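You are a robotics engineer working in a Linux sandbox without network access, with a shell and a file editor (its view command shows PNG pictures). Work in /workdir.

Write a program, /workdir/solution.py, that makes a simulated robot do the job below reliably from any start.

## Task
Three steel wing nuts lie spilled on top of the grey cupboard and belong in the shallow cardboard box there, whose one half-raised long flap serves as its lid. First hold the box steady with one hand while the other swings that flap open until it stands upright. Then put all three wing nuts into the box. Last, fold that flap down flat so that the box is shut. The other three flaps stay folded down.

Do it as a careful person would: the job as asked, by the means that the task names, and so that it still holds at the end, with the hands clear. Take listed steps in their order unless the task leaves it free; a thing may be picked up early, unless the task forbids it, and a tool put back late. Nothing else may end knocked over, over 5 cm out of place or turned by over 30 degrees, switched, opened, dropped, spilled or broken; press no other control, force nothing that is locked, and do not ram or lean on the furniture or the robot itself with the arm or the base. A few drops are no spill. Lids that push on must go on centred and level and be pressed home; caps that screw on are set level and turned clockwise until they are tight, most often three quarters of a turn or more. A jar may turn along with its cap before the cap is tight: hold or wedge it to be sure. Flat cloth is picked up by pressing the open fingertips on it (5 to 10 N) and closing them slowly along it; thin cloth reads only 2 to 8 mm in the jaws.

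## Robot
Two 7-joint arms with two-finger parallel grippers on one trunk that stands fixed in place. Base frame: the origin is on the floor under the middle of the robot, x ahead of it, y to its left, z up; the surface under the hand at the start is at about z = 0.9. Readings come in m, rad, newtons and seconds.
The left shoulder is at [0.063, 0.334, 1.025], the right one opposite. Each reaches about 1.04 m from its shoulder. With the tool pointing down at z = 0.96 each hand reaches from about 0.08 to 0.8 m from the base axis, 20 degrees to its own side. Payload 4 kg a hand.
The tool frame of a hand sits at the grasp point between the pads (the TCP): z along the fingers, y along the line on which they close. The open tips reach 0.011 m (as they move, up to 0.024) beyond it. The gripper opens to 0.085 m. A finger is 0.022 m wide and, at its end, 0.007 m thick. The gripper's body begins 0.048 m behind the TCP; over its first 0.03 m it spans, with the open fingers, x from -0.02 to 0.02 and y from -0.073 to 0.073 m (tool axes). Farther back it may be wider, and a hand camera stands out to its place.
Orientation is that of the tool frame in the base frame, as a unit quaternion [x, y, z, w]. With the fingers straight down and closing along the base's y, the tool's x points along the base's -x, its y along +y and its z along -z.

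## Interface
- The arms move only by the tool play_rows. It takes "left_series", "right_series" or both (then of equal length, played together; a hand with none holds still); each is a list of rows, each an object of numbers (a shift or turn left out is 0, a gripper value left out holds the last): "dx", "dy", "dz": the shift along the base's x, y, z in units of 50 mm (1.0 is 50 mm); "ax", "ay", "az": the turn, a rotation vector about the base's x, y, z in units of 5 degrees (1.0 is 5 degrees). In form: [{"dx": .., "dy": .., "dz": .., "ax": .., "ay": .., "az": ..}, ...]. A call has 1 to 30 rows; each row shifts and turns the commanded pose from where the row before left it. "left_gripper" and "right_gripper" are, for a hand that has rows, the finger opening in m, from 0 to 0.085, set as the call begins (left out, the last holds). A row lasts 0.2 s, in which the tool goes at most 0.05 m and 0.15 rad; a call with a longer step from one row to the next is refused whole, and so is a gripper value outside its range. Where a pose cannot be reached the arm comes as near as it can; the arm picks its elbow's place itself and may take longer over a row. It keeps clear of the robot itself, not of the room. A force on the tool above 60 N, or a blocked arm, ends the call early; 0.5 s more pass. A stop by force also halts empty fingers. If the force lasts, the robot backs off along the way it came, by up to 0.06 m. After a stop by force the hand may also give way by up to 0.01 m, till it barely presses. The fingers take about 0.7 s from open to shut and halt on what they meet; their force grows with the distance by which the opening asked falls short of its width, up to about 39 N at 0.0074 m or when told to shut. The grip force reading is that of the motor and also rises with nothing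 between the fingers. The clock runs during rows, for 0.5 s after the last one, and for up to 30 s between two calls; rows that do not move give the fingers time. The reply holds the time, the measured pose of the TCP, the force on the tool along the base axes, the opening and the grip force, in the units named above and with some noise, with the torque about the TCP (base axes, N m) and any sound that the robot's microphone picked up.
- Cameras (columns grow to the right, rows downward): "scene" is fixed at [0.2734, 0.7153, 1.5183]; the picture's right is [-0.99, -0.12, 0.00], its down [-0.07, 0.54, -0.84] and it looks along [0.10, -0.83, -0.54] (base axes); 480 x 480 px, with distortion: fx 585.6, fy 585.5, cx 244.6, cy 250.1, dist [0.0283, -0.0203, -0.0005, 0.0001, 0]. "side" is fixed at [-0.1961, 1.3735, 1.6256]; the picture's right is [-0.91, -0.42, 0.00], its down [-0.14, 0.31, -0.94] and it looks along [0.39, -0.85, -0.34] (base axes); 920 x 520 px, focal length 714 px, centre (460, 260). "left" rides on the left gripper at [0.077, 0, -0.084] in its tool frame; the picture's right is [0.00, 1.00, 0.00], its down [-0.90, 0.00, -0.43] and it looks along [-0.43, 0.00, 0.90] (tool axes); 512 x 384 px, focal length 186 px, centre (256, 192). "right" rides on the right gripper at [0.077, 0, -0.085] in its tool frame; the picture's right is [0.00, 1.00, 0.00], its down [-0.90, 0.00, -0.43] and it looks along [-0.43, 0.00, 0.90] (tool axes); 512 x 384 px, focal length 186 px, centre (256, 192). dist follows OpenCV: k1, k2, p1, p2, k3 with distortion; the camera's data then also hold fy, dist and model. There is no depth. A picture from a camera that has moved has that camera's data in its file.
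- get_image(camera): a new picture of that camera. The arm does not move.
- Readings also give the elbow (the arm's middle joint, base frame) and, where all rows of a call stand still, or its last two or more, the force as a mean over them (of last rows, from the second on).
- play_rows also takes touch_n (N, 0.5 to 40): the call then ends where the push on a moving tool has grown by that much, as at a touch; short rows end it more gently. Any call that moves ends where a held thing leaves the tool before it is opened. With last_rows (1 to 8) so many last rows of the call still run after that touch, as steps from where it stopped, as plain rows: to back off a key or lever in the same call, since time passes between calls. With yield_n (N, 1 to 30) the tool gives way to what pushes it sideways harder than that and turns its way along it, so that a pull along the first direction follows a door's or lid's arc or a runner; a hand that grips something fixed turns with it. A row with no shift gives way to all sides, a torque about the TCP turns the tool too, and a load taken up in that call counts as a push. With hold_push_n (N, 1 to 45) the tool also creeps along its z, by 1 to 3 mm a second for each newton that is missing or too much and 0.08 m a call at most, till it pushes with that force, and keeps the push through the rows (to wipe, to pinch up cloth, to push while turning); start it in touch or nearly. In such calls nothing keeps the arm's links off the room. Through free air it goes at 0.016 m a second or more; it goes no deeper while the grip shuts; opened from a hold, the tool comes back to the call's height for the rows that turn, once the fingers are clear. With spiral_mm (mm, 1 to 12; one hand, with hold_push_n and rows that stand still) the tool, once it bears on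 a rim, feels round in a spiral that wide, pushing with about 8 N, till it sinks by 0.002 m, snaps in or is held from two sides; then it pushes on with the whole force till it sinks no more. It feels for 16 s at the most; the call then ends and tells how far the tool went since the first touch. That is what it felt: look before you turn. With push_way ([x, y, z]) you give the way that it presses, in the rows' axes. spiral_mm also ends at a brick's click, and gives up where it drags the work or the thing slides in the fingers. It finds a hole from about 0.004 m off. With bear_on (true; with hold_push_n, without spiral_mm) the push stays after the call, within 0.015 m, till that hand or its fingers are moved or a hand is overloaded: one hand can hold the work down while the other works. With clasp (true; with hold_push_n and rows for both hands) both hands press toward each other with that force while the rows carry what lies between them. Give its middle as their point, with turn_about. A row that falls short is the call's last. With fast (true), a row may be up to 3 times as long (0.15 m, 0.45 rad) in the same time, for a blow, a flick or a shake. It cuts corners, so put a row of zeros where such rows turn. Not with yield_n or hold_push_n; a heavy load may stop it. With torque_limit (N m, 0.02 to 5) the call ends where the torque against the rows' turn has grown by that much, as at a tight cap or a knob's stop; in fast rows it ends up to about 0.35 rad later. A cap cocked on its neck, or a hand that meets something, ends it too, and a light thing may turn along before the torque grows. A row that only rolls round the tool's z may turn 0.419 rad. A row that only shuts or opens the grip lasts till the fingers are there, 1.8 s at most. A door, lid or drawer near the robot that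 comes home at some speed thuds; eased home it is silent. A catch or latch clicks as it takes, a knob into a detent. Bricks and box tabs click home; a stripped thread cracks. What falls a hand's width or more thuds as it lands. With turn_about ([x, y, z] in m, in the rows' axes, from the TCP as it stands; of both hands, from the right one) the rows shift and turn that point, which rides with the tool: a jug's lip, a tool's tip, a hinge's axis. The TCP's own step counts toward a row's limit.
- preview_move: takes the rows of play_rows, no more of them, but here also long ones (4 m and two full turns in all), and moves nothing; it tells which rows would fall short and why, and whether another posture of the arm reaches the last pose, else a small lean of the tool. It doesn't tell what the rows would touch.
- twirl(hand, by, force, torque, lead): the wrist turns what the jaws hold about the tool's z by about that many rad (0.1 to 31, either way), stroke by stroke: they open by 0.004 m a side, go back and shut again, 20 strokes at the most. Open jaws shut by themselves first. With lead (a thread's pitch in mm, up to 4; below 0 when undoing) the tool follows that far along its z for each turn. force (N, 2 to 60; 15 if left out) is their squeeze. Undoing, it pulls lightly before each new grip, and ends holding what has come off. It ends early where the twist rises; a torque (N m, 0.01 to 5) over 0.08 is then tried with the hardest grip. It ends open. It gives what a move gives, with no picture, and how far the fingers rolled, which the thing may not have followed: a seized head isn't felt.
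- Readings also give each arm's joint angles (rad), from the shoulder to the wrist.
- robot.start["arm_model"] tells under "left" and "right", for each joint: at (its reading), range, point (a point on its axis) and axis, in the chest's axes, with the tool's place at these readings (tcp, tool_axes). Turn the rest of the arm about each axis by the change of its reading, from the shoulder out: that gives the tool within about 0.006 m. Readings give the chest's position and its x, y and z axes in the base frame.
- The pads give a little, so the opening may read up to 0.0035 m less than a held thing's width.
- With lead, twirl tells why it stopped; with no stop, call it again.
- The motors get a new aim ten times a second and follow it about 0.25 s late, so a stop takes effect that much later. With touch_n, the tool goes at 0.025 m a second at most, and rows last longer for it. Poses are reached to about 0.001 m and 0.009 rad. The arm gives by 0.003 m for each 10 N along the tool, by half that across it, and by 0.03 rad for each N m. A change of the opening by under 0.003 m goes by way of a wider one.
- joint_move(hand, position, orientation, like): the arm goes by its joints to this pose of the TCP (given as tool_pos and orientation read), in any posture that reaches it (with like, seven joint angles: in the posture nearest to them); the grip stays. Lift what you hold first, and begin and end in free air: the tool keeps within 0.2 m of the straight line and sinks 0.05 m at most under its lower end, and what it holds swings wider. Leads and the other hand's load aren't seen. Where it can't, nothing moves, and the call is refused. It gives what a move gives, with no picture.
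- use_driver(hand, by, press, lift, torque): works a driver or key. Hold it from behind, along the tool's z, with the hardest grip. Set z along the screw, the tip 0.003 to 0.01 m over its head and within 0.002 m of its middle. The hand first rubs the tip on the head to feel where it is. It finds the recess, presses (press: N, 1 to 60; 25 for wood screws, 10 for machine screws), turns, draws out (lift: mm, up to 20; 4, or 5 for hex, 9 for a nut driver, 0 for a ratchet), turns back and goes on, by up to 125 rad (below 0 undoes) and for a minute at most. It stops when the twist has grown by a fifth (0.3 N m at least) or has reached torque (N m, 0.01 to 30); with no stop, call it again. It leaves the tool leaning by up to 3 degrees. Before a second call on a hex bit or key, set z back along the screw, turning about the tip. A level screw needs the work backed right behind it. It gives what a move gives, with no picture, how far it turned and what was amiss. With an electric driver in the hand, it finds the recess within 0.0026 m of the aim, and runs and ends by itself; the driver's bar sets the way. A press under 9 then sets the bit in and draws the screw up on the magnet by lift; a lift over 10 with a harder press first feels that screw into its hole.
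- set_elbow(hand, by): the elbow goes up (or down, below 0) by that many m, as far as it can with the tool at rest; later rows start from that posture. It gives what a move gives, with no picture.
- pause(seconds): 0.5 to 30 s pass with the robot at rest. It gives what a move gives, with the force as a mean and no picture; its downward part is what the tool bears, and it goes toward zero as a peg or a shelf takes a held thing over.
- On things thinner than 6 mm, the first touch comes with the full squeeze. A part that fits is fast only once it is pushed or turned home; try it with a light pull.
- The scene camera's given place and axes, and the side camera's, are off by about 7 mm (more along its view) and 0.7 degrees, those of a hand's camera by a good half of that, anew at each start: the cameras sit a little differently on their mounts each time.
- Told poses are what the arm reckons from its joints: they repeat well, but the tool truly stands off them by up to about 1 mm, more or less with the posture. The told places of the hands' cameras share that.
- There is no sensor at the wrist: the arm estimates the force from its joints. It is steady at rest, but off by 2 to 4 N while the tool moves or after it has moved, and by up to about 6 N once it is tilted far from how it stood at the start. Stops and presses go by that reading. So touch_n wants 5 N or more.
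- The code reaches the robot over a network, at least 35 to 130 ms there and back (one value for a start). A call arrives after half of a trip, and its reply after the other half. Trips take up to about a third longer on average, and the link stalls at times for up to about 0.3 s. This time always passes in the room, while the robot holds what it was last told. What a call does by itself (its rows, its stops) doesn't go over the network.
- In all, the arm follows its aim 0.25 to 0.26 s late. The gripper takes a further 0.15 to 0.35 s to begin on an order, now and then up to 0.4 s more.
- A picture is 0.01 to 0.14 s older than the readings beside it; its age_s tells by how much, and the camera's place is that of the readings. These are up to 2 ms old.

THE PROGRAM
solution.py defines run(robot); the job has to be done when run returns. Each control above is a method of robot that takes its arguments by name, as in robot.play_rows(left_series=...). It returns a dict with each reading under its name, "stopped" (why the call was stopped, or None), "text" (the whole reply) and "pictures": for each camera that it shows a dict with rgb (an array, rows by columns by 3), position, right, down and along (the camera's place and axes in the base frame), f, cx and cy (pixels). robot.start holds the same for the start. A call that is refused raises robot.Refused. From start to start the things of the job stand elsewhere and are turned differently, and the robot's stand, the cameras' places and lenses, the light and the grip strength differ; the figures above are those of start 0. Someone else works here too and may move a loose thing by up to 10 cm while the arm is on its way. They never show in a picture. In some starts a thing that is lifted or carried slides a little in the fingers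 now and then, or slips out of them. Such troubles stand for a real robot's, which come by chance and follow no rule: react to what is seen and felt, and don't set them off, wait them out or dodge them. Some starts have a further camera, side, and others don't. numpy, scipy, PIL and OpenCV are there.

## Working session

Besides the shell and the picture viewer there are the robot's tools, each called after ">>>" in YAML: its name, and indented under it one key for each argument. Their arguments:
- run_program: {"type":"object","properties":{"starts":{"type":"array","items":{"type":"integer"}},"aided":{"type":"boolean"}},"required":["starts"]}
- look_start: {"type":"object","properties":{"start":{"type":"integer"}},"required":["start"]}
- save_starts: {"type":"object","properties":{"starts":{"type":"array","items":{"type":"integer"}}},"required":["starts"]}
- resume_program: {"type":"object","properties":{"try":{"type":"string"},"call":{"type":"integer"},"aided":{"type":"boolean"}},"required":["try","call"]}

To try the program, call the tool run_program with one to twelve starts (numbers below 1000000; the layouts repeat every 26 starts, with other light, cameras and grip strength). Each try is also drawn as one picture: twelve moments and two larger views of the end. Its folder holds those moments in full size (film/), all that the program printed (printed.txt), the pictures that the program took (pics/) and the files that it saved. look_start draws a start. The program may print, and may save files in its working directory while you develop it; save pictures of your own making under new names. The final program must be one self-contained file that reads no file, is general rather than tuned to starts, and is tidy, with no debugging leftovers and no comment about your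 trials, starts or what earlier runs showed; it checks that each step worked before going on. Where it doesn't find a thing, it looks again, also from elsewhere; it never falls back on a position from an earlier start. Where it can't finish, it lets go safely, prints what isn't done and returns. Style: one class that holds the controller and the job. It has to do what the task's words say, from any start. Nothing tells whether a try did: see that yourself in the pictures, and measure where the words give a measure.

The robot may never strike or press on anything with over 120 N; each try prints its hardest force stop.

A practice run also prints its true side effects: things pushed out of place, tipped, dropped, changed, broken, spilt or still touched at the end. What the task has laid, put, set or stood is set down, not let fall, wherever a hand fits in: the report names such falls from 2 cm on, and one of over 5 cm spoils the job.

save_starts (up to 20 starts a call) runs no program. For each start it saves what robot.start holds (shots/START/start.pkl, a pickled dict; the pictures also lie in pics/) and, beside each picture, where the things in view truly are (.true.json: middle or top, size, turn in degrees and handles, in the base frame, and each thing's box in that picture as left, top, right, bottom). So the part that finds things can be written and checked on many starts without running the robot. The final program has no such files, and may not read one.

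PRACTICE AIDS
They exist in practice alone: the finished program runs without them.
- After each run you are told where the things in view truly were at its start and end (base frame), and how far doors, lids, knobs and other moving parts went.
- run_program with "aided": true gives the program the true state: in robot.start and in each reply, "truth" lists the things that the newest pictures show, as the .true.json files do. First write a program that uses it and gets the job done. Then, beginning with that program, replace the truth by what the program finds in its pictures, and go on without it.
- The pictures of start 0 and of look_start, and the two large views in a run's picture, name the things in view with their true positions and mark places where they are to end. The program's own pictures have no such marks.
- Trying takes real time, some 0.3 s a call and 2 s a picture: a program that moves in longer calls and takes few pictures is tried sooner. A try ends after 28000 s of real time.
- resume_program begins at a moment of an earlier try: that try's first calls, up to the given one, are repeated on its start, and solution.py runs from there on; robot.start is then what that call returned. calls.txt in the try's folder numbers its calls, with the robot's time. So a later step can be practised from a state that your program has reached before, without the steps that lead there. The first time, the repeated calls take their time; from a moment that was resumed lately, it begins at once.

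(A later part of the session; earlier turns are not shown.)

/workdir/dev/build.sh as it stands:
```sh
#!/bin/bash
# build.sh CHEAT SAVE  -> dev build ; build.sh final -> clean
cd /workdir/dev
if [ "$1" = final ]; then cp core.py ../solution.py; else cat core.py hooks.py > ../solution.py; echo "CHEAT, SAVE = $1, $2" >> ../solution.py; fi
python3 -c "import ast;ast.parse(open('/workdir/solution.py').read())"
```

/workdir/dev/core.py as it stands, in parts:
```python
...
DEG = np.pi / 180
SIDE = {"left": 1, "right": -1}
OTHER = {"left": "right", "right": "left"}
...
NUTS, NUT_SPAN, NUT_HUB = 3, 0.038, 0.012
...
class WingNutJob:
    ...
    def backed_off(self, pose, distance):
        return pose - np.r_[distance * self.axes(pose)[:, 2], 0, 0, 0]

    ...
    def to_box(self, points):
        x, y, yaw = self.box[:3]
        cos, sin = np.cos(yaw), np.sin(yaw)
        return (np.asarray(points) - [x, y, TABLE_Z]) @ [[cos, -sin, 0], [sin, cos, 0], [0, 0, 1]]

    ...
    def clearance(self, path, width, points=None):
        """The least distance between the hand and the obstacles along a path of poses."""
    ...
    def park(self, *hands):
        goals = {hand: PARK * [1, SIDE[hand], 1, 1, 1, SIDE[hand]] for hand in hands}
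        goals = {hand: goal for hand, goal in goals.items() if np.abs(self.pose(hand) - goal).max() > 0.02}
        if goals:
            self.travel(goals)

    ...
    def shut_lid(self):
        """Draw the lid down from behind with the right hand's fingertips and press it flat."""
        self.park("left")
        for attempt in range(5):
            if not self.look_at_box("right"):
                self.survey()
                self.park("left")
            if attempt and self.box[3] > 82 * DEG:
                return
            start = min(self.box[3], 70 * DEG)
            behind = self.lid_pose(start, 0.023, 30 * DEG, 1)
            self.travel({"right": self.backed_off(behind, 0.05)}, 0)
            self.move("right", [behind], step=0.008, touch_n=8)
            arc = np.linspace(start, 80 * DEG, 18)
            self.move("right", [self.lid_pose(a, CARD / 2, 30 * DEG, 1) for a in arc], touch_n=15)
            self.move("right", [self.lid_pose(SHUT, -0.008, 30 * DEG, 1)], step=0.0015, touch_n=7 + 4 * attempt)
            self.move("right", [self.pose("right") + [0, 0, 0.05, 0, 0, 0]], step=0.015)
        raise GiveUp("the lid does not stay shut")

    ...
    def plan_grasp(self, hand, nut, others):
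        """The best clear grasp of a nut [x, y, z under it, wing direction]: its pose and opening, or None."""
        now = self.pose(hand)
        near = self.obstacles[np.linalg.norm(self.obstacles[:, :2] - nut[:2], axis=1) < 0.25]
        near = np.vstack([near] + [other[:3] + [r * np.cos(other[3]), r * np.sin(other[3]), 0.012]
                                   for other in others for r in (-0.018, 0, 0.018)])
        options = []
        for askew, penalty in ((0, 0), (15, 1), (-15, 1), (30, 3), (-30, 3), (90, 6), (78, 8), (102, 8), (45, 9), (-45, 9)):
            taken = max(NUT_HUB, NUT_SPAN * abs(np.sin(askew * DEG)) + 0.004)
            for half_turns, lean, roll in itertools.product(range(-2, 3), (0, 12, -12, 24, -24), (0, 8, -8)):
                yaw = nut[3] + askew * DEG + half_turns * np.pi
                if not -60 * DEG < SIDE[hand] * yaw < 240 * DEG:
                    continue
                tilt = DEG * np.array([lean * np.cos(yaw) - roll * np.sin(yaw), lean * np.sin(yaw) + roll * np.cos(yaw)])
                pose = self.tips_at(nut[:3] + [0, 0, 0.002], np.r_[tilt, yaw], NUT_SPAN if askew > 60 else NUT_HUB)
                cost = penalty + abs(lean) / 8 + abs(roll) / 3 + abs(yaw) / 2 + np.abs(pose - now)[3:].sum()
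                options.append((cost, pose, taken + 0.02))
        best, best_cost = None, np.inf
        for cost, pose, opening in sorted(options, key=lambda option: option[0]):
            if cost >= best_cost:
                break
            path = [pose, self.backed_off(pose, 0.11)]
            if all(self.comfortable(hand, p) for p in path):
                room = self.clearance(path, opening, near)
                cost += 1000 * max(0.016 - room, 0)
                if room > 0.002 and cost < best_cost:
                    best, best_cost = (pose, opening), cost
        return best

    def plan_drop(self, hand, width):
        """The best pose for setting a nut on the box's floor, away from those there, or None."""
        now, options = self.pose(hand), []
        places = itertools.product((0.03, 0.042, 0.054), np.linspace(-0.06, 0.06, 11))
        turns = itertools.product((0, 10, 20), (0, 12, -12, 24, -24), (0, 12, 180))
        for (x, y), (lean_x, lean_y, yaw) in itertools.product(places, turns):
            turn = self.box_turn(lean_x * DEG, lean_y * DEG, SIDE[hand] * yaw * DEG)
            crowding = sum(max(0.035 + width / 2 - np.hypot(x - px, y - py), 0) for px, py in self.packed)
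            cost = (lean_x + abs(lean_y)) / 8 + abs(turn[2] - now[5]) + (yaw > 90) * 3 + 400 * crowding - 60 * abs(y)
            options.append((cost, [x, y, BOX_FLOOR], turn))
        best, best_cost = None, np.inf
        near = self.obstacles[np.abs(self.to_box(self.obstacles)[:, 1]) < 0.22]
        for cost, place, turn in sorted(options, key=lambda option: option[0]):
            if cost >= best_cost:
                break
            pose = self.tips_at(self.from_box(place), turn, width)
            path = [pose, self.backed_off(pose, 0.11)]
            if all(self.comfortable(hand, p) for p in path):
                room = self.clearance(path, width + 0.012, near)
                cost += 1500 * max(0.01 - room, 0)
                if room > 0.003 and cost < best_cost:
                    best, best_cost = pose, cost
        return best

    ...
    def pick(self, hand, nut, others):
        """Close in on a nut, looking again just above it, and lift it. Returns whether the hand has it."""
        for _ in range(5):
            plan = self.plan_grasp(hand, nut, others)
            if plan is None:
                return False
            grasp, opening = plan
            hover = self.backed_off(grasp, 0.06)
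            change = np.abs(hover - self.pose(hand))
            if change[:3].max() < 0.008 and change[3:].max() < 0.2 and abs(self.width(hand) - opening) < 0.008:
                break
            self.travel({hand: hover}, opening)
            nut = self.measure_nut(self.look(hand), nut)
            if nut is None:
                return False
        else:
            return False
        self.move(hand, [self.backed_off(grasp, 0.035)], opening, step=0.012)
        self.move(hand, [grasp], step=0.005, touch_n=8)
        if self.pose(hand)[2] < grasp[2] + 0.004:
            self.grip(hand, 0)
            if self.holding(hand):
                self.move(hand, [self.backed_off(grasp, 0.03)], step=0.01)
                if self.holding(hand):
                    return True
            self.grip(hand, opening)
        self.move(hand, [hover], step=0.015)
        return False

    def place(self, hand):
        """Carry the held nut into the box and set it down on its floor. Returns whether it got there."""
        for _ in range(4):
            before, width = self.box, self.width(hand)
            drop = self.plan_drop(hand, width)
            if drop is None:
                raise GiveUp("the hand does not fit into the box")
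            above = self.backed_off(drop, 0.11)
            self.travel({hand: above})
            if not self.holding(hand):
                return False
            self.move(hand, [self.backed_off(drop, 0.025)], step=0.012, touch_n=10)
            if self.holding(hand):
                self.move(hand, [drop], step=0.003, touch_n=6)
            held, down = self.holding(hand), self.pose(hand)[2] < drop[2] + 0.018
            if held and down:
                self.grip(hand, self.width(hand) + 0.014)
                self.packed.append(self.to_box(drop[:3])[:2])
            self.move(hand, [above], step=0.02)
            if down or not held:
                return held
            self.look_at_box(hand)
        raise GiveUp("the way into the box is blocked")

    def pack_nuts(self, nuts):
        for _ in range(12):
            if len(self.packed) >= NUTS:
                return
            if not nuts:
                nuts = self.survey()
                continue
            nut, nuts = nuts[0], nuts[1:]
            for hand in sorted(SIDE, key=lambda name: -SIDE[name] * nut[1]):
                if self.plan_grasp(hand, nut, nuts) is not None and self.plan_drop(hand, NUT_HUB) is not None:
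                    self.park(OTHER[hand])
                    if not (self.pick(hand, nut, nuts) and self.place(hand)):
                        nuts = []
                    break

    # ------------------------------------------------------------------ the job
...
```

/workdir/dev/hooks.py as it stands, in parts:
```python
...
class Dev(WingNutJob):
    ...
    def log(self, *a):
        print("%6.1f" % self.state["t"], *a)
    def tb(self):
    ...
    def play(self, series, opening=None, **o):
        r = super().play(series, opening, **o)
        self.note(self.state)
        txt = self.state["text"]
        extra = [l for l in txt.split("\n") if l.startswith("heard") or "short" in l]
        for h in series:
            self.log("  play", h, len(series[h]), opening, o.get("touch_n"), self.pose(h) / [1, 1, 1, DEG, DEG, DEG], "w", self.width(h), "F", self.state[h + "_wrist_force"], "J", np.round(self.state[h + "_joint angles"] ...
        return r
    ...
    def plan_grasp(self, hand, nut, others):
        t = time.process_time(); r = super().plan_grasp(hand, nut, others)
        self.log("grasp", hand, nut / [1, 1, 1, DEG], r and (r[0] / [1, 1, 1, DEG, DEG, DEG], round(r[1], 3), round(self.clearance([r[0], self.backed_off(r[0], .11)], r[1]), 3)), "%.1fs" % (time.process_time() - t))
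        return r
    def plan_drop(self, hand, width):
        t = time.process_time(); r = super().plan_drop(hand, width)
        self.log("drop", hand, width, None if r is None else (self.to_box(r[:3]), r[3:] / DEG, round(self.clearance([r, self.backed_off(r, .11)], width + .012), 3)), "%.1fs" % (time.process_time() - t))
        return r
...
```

View /workdir/runs/005_start1/film.png

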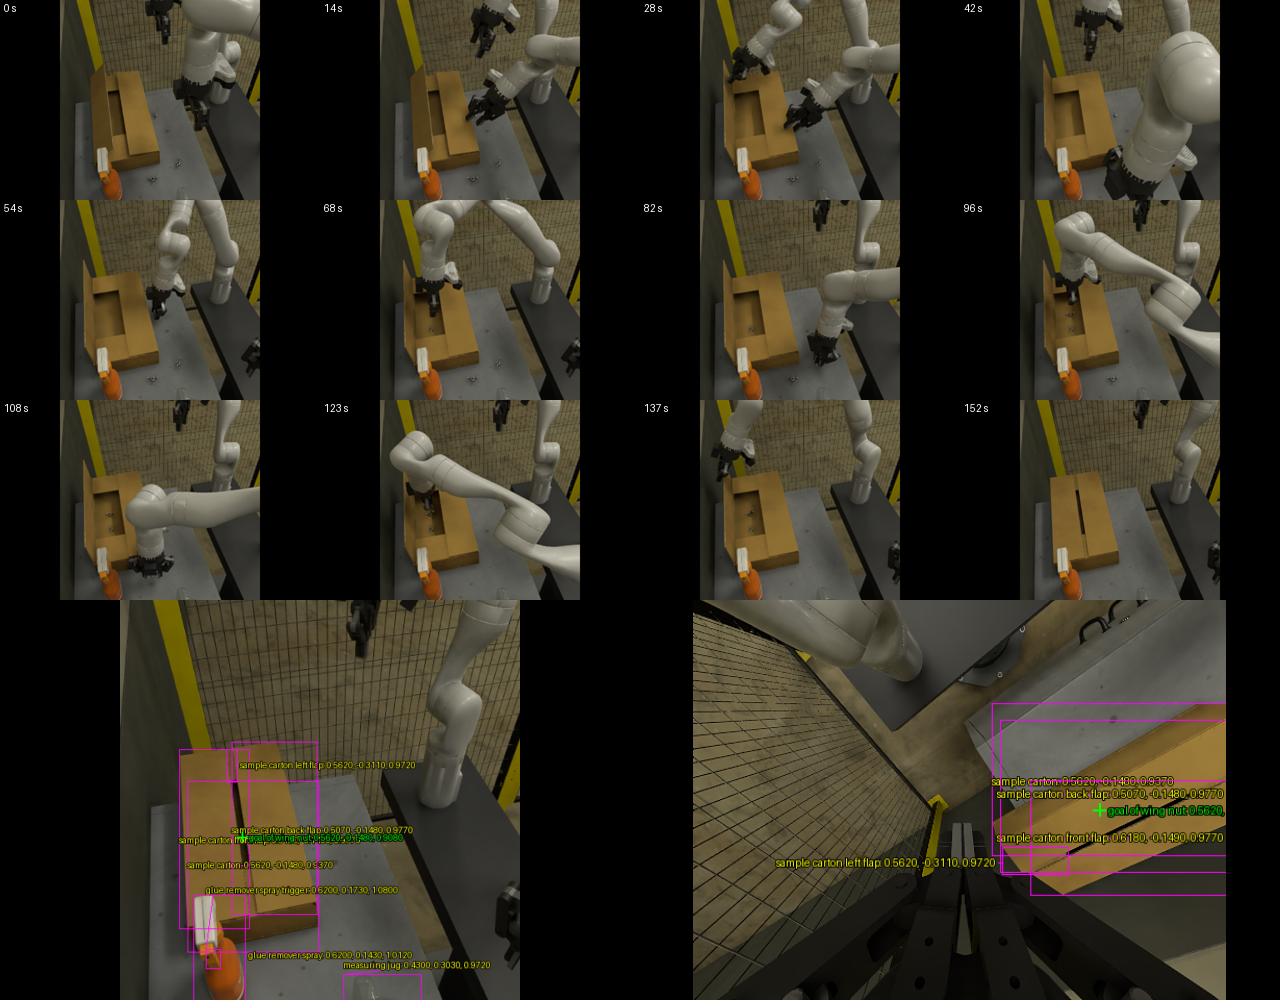

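```bash
cd /workdir/dev; python3 - <<'E'
s=open('core.py').read()
s=s.replace('''its pose and opening, or None."""''','''its cost, pose and opening."""''')
s=s.replace('''        best, best_cost = None, np.inf
        for cost, pose, opening in sorted(options, key=lambda option: option[0]):
            if cost >= best_cost:''','''        best = np.inf, None, None
        for cost, pose, opening in sorted(options, key=lambda option: option[0]):
            if cost >= best[0]:''')
s=s.replace('''                if room > 0.002 and cost < best_cost:
                    best, best_cost = (pose, opening), cost''','''                if room > 0.002 and cost < best[0]:
                    best = cost, pose, opening''')
s=s.replace('''away from those there, or None."""''','''away from those there, with its cost."""''')
s=s.replace('''        best, best_cost = None, np.inf
        near =''','''        best = np.inf, None
        near =''')
s=s.replace('''            if cost >= best_cost:''','''            if cost >= best[0]:''')
s=s.replace('''                if room > 0.003 and cost < best_cost:
                    best, best_cost = pose, cost''','''                if room > 0.003 and cost < best[0]:
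                    best = cost, pose''')
s=s.replace('''            plan = self.plan_grasp(hand, nut, others)
            if plan is None:
                return False
            grasp, opening = plan
''','''            _, grasp, opening = self.plan_grasp(hand, nut, others)
            if grasp is None:
                return False
''')
s=s.replace("drop = self.plan_drop(hand, width)","_, drop = self.plan_drop(hand, width)")
s=s.replace('''            for hand in sorted(SIDE, key=lambda name: -SIDE[name] * nut[1]):
                if self.plan_grasp(hand, nut, nuts) is not None and self.plan_drop(hand, NUT_HUB) is not None:
                    self.park(OTHER[hand])
                    if not (self.pick(hand, nut, nuts) and self.place(hand)):
                        nuts = []
                    break
''','''            costs = {hand: self.plan_grasp(hand, nut, nuts)[0] + self.plan_drop(hand, NUT_HUB)[0] for hand in SIDE}
            hand = min(costs, key=costs.get)
            if np.isfinite(costs[hand]):
                self.park(OTHER[hand])
                if not (self.pick(hand, nut, nuts) and self.place(hand)):
                    nuts = []
''')
s=s.replace("step=0.0015, touch_n=7 + 4","step=0.0008, touch_n=7 + 4")
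open('core.py','w').write(s)
h=open('hooks.py').read()
h=h.replace('''print("%6.1f" % self.state["t"], *a)''','''print("%6.1f" % self.state["t"], *a, file=open("log.txt", "a"))''')
h=h.replace('''r and (r[0] / [1, 1, 1, DEG, DEG, DEG], round(r[1], 3), round(self.clearance([r[0], self.backed_off(r[0], .11)], r[1]), 3))''','''"none" if r[1] is None else "%.1f %s w%.3f room %.3f" % (r[0], r[1] / [1, 1, 1, DEG, DEG, DEG], r[2], self.clearance([r[1], self.backed_off(r[1], .11)], r[2]))''')
h=h.replace('''None if r is None else (self.to_box(r[:3]), r[3:] / DEG, round(self.clearance([r, self.backed_off(r, .11)], width + .012), 3))''','''"none" if r[1] is None else "%.1f %s %s room %.3f" % (r[0], self.to_box(r[1][:3]), r[1][3:] / DEG, self.clearance([r[1], self.backed_off(r[1], .11)], width + .012))''')
h=h.replace('''(r or "")[:110], extra)''','''"E%.2f" % self.state[h + "_elbow"][2], (r or "").replace("the force on the tool changed by as much as was asked", "TOUCH").split(";")[0][:140], *extra)''')
open('hooks.py','w').write(h)
E
./build.sh 1 1
```

```text
(no output)
```

>>> run_program:
  starts: [13,9,15,11,22,0]
  aided: true

```text
start 13: the program ran to its end; ended at 358 s after 134 calls; force stops 0; side effects: none; picture: runs/006_start13/film.png
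truly, at the start (base frame, m): sample carton middle [0.674, -0.101, 0.937], turned 91.0 degrees; sample carton front flap middle [0.743, -0.1, 1.011], turned to 45.0 degrees (shut 90.0, open 0.0); wing nut middle [0.388, 0.076, 0.91], turned -120.0 degrees; wing nut middle [0.438, -0.009, 0.91], turned 91.0 degrees; wing nut middle [0.361, 0.233, 0.91], turned -61.0 degrees; glue remover spray trigger middle [0.628, 0.271, 1.08], turned to -0.0 degrees (shut 0.0, open 20.0); glue remover spray middle [0.628, 0.241, 1.012], turned -90.0 degrees; measuring jug middle [0.438, 0.401, 0.972], turned -90.0 degrees; sample carton back flap middle [0.618, -0.101, 0.982], turned to 84.0 degrees (shut 90.0, open 0.0); sample carton right flap middle [0.672, 0.062, 0.972], turned to 89.4 degrees (shut 90.0, open 0.0); sample carton left flap middle [0.676, -0.264, 0.972], turned to 89.4 degrees (shut 90.0, open 0.0)
truly, at the end (base frame, m): sample carton middle [0.678, -0.102, 0.937], turned 90.0 degrees; sample carton front flap middle [0.785, -0.102, 1.024], turned to -4.7 degrees (shut 90.0, open 0.0); wing nut middle [0.728, -0.092, 0.918], turned 0.0 degrees; wing nut middle [0.727, -0.14, 0.918], turned 180.0 degrees; wing nut middle [0.731, -0.042, 0.918], turned -1.0 degrees; measuring jug middle [0.438, 0.401, 0.972], turned -90.0 degrees; gear oil bottle middle [0.458, 0.58, 1.011], turned -90.0 degrees; glue remover spray trigger middle [0.628, 0.271, 1.08], turned to -0.0 degrees (shut 0.0, open 20.0); glue remover spray middle [0.628, 0.241, 1.012], turned -90.0 degrees
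truly, parts that move: sample carton front flap turns from 90 (shut) to 0 (open) degrees: 45 at the start, -4.7 to 45 on the way, -4.7 at the end; glue remover spray trigger turns from 0 (shut) to 20 (open) degrees: -0 at the start, -0 to -0 on the way, -0 at the end; sample carton back flap turns from 90 (shut) to 0 (open) degrees: 84 at the start, 84 to 90.6 on the way, 90.4 at the end; sample carton right flap turns from 90 (shut) to 0 (open) degrees: 89.4 at the start, 89.4 to 90 on the way, 89.9 at the end; sample carton left flap turns from 90 (shut) to 0 (open) degrees: 89.4 at the start, 89.4 to 90 on the way, 89.9 at the end
Not done: the lid does not stay shut.

start 9: the program ran to its end; ended at 183 s after 179 calls; force stops 0; side effects: none; picture: runs/006_start9/film.png
truly, at the start (base frame, m): sample carton middle [0.528, -0.182, 0.937], turned 85.0 degrees; sample carton front flap middle [0.597, -0.188, 1.011], turned to 45.0 degrees (shut 90.0, open 0.0); wing nut middle [0.338, -0.076, 0.91], turned 58.0 degrees; sample carton top [0.528, -0.182, 0.908], turned 85.0 degrees; wing nut middle [0.359, -0.225, 0.91], turned -11.0 degrees; wing nut middle [0.517, 0.158, 0.91], turned 55.0 degrees; sample carton right flap middle [0.543, -0.019, 0.972], turned to 89.4 degrees (shut 90.0, open 0.0); glue remover spray trigger middle [0.62, 0.182, 1.08], turned to -0.0 degrees (shut 0.0, open 20.0); sample carton back flap middle [0.473, -0.177, 0.982], turned to 84.0 degrees (shut 90.0, open 0.0); sample carton left flap middle [0.513, -0.344, 0.972], turned to 89.4 degrees (shut 90.0, open 0.0); glue remover spray middle [0.62, 0.152, 1.012], turned -90.0 degrees; measuring jug middle [0.43, 0.312, 0.972], turned -90.0 degrees
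truly, at the end (base frame, m): sample carton middle [0.531, -0.183, 0.937], turned 84.0 degrees; sample carton front flap middle [0.587, -0.188, 0.977], turned to 90.6 degrees (shut 90.0, open 0.0); wing nut middle [0.338, -0.076, 0.91], turned 58.0 degrees; wing nut middle [0.57, -0.153, 0.918], turned -5.0 degrees; wing nut middle [0.517, 0.158, 0.91], turned 55.0 degrees; measuring jug middle [0.43, 0.312, 0.972], turned -90.0 degrees; gear oil bottle middle [0.45, 0.491, 1.011], turned -90.0 degrees; sample carton left flap middle [0.516, -0.345, 0.972], turned to 90.0 degrees (shut 90.0, open 0.0); sample carton back flap middle [0.476, -0.178, 0.977], turned to 90.4 degrees (shut 90.0, open 0.0); glue remover spray trigger middle [0.62, 0.182, 1.08], turned to -0.0 degrees (shut 0.0, open 20.0); glue remover spray middle [0.62, 0.152, 1.012], turned -90.0 degrees; funnel middle [0.63, 0.411, 0.962], turned -90.0 degrees
truly, parts that move: sample carton front flap turns from 90 (shut) to 0 (open) degrees: 45 at the start, -3.4 to 90.6 on the way, 90.6 at the end; sample carton right flap turns from 90 (shut) to 0 (open) degrees: 89.4 at the start, 89.4 to 90.2 on the way, 90 at the end; glue remover spray trigger turns from 0 (shut) to 20 (open) degrees: -0 at the start, -0 to -0 on the way, -0 at the end; sample carton back flap turns from 90 (shut) to 0 (open) degrees: 84 at the start, 84 to 90.6 on the way, 90.4 at the end; sample carton left flap turns from 90 (shut) to 0 (open) degrees: 89.4 at the start, 89.4 to 90.2 on the way, 90 at the end

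start 15: the program ran to its end; ended at 154 s after 85 calls; force stops 0; side effects: none; picture: runs/006_start15/film.png
truly, at the start (base frame, m): sample carton middle [0.61, -0.113, 0.937], turned 90.0 degrees; sample carton front flap middle [0.679, -0.113, 1.011], turned to 45.0 degrees (shut 90.0, open 0.0); wing nut middle [0.465, 0.023, 0.91], turned -44.0 degrees; sample carton top [0.61, -0.113, 0.908], turned 90.0 degrees; wing nut middle [0.396, 0.141, 0.91], turned -164.0 degrees; wing nut middle [0.551, 0.149, 0.91], turned 37.0 degrees; sample carton back flap middle [0.554, -0.113, 0.982], turned to 84.0 degrees (shut 90.0, open 0.0); measuring jug middle [0.48, 0.336, 0.972], turned -90.0 degrees; sample carton right flap middle [0.61, 0.05, 0.972], turned to 89.4 degrees (shut 90.0, open 0.0); glue remover spray trigger middle [0.67, 0.207, 1.08], turned to -0.0 degrees (shut 0.0, open 20.0); sample carton left flap middle [0.61, -0.276, 0.972], turned to 89.4 degrees (shut 90.0, open 0.0); glue remover spray middle [0.67, 0.176, 1.012], turned -90.0 degrees; lid middle [0.5, 0.517, 1.115], turned -90.0 degrees
truly, at the end (base frame, m): sample carton middle [0.613, -0.114, 0.937], turned 90.0 degrees; sample carton front flap middle [0.668, -0.114, 0.977], turned to 90.6 degrees (shut 90.0, open 0.0); wing nut middle [0.66, -0.081, 0.918], turned -24.0 degrees; sample carton top [0.613, -0.114, 0.908], turned 90.0 degrees; wing nut middle [0.661, -0.153, 0.918], turned 179.0 degrees; wing nut middle [0.662, -0.119, 0.918], turned 0.0 degrees; lid middle [0.5, 0.517, 1.115], turned -90.0 degrees; measuring jug middle [0.48, 0.336, 0.972], turned -90.0 degrees; gear oil bottle middle [0.5, 0.517, 1.011], turned -90.0 degrees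; sample carton left flap middle [0.611, -0.277, 0.972], turned to 90.0 degrees (shut 90.0, open 0.0); sample carton back flap middle [0.557, -0.113, 0.977], turned to 90.4 degrees (shut 90.0, open 0.0); glue remover spray trigger middle [0.67, 0.207, 1.08], turned to -0.0 degrees (shut 0.0, open 20.0)
truly, parts that move: sample carton front flap turns from 90 (shut) to 0 (open) degrees: 45 at the start, -2.9 to 90.6 on the way, 90.6 at the end; sample carton back flap turns from 90 (shut) to 0 (open) degrees: 84 at the start, 84 to 90.6 on the way, 90.4 at the end; sample carton right flap turns from 90 (shut) to 0 (open) degrees: 89.4 at the start, 89.4 to 90.1 on the way, 90 at the end; glue remover spray trigger turns from 0 (shut) to 20 (open) degrees: -0 at the start, -0 to -0 on the way, -0 at the end; sample carton left flap turns from 90 (shut) to 0 (open) degrees: 89.4 at the start, 89.4 to 90.1 on the way, 90 at the end

start 11: the program ran to its end; ended at 181 s after 104 calls; force stops 0; side effects: none; picture: runs/006_start11/film.png
truly, at the start (base frame, m): sample carton middle [0.56, -0.077, 0.937], turned 90.0 degrees; sample carton front flap middle [0.629, -0.077, 1.011], turned to 45.0 degrees (shut 90.0, open 0.0); wing nut middle [0.353, 0.02, 0.91], turned -75.0 degrees; wing nut middle [0.399, 0.171, 0.91], turned -84.0 degrees; wing nut middle [0.533, 0.199, 0.91], turned 180.0 degrees; sample carton back flap middle [0.504, -0.077, 0.982], turned to 84.0 degrees (shut 90.0, open 0.0); glue remover spray trigger middle [0.62, 0.243, 1.08], turned to -0.0 degrees (shut 0.0, open 20.0); sample carton right flap middle [0.56, 0.086, 0.972], turned to 89.4 degrees (shut 90.0, open 0.0); sample carton left flap middle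 [0.56, -0.24, 0.972], turned to 89.4 degrees (shut 90.0, open 0.0); measuring jug middle [0.43, 0.373, 0.972], turned -90.0 degrees; glue remover spray middle [0.62, 0.212, 1.012], turned -90.0 degrees
truly, at the end (base frame, m): sample carton middle [0.562, -0.078, 0.937], turned 90.0 degrees; sample carton front flap middle [0.617, -0.078, 0.977], turned to 90.6 degrees (shut 90.0, open 0.0); wing nut middle [0.61, -0.043, 0.918], turned 0.0 degrees; wing nut middle [0.61, -0.115, 0.918], turned 2.0 degrees; wing nut middle [0.617, -0.08, 0.918], turned 4.0 degrees; measuring jug middle [0.43, 0.373, 0.972], turned -90.0 degrees; gear oil bottle middle [0.45, 0.553, 1.011], turned -90.0 degrees; glue remover spray trigger middle [0.62, 0.243, 1.08], turned to -0.0 degrees (shut 0.0, open 20.0); sample carton left flap middle [0.561, -0.241, 0.972], turned to 90.0 degrees (shut 90.0, open 0.0); sample carton back flap middle [0.506, -0.077, 0.977], turned to 90.4 degrees (shut 90.0, open 0.0); glue remover spray middle [0.62, 0.212, 1.012], turned -90.0 degrees; sample carton right flap middle [0.562, 0.085, 0.972], turned to 90.0 degrees (shut 90.0, open 0.0)
truly, parts that move: sample carton front flap turns from 90 (shut) to 0 (open) degrees: 45 at the start, -3.5 to 90.6 on the way, 90.6 at the end; sample carton back flap turns from 90 (shut) to 0 (open) degrees: 84 at the start, 84 to 90.6 on the way, 90.4 at the end; glue remover spray trigger turns from 0 (shut) to 20 (open) degrees: -0 at the start, -0 to -0 on the way, -0 at the end; sample carton right flap turns from 90 (shut) to 0 (open) degrees: 89.4 at the start, 89.4 to 90.1 on the way, 90 at the end; sample carton left flap turns from 90 (shut) to 0 (open) degrees: 89.4 at the start, 89.4 to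 90.1 on the way, 90 at the end

start 22: the program ran to its end; ended at 382 s after 168 calls; force stops 0; side effects: none; picture: runs/006_start22/film.png
truly, at the start (base frame, m): sample carton middle [0.681, -0.137, 0.937], turned 88.0 degrees; sample carton front flap middle [0.75, -0.139, 1.011], turned to 45.0 degrees (shut 90.0, open 0.0); wing nut middle [0.418, -0.223, 0.91], turned -173.0 degrees; sample carton top [0.681, -0.137, 0.908], turned 88.0 degrees; wing nut middle [0.473, -0.094, 0.91], turned 70.0 degrees; wing nut middle [0.405, 0.246, 0.91], turned -37.0 degrees; sample carton back flap middle [0.625, -0.135, 0.982], turned to 84.0 degrees (shut 90.0, open 0.0); glue remover spray trigger middle [0.67, 0.235, 1.08], turned to -0.0 degrees (shut 0.0, open 20.0); measuring jug middle [0.48, 0.365, 0.972], turned -90.0 degrees; sample carton left flap middle [0.676, -0.3, 0.972], turned to 89.4 degrees (shut 90.0, open 0.0); glue remover spray middle [0.67, 0.205, 1.012], turned -90.0 degrees; sample carton right flap middle [0.686, 0.026, 0.972], turned to 89.4 degrees (shut 90.0, open 0.0)
truly, at the end (base frame, m): sample carton middle [0.685, -0.138, 0.937], turned 88.0 degrees; sample carton front flap middle [0.789, -0.142, 1.024], turned to -2.0 degrees (shut 90.0, open 0.0); wing nut middle [0.732, -0.18, 0.918], turned 180.0 degrees; sample carton top [0.685, -0.138, 0.908], turned 88.0 degrees; wing nut middle [0.734, -0.132, 0.918], turned 179.0 degrees; wing nut middle [0.735, -0.081, 0.918], turned -2.0 degrees; measuring jug middle [0.48, 0.365, 0.972], turned -90.0 degrees; lid middle [0.5, 0.544, 1.115], turned -90.0 degrees; gear oil bottle middle [0.5, 0.544, 1.011], turned -90.0 degrees; glue remover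 spray trigger middle [0.67, 0.235, 1.08], turned to -0.0 degrees (shut 0.0, open 20.0)
truly, parts that move: sample carton front flap turns from 90 (shut) to 0 (open) degrees: 45 at the start, -2 to 45 on the way, -2 at the end; sample carton back flap turns from 90 (shut) to 0 (open) degrees: 84 at the start, 84 to 90.6 on the way, 90.4 at the end; glue remover spray trigger turns from 0 (shut) to 20 (open) degrees: -0 at the start, -0 to -0 on the way, -0 at the end; sample carton left flap turns from 90 (shut) to 0 (open) degrees: 89.4 at the start, 89.4 to 90.3 on the way, 90 at the end; sample carton right flap turns from 90 (shut) to 0 (open) degrees: 89.4 at the start, 89.4 to 90.3 on the way, 90 at the end
Not done: the lid does not stay shut.

start 0: the program ran to its end; ended at 215 s after 149 calls; force stops 0; side effects: wing nut was dropped, not set down; wing nut was let fall 10 cm into its place; picture: runs/006_start0/film.png
truly, at the start (base frame, m): sample carton middle [0.56, -0.086, 0.937], turned 90.0 degrees; sample carton front flap middle [0.629, -0.086, 1.011], turned to 45.0 degrees (shut 90.0, open 0.0); wing nut middle [0.405, 0.057, 0.91], turned -99.0 degrees; wing nut middle [0.388, 0.123, 0.91], turned -59.0 degrees; wing nut middle [0.421, 0.226, 0.91], turned 63.0 degrees; sample carton back flap middle [0.504, -0.086, 0.982], turned to 84.0 degrees (shut 90.0, open 0.0); sample carton right flap middle [0.56, 0.077, 0.972], turned to 89.4 degrees (shut 90.0, open 0.0); glue remover spray trigger middle [0.62, 0.235, 1.08], turned to -0.0 degrees (shut 0.0, open 20.0); sample carton left flap middle [0.56, -0.249, 0.972], turned to 89.4 degrees (shut 90.0, open 0.0); glue remover spray middle [0.62, 0.204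, 1.012], turned -90.0 degrees; measuring jug middle [0.43, 0.364, 0.972], turned -90.0 degrees
truly, at the end (base frame, m): sample carton middle [0.562, -0.086, 0.937], turned 90.0 degrees; sample carton front flap middle [0.618, -0.087, 0.977], turned to 90.6 degrees (shut 90.0, open 0.0); wing nut middle [0.607, -0.051, 0.918], turned 178.0 degrees; wing nut middle [0.624, -0.149, 0.918], turned -180.0 degrees; wing nut middle [0.499, 0.007, 0.984], turned -8.0 degrees; measuring jug middle [0.43, 0.364, 0.972], turned -90.0 degrees; lid middle [0.45, 0.544, 1.115], turned -90.0 degrees; gear oil bottle middle [0.45, 0.544, 1.011], turned -90.0 degrees; sample carton left flap middle [0.562, -0.249, 0.972], turned to 90.0 degrees (shut 90.0, open 0.0); glue remover spray trigger middle [0.62, 0.235, 1.08], turned to -0.0 degrees (shut 0.0, open 20.0); sample carton back flap middle [0.507, -0.086, 0.977], turned to 90.5 degrees (shut 90.0, open 0.0); glue remover spray middle [0.62, 0.204, 1.012], turned -90.0 degrees; sample carton right flap middle [0.562, 0.077, 0.972], turned to 90.0 degrees (shut 90.0, open 0.0)
truly, parts that move: sample carton front flap turns from 90 (shut) to 0 (open) degrees: 45 at the start, -2.5 to 90.6 on the way, 90.6 at the end; sample carton back flap turns from 90 (shut) to 0 (open) degrees: 84 at the start, 84 to 90.6 on the way, 90.5 at the end; sample carton right flap turns from 90 (shut) to 0 (open) degrees: 89.4 at the start, 89.4 to 90.3 on the way, 90 at the end; glue remover spray trigger turns from 0 (shut) to 20 (open) degrees: -0 at the start, -0 to -0 on the way, -0 at the end; sample carton left flap turns from 90 (shut) to 0 (open) degrees: 89.4 at the start, 89.4 to 90.3 on the way, 90 at the end
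```

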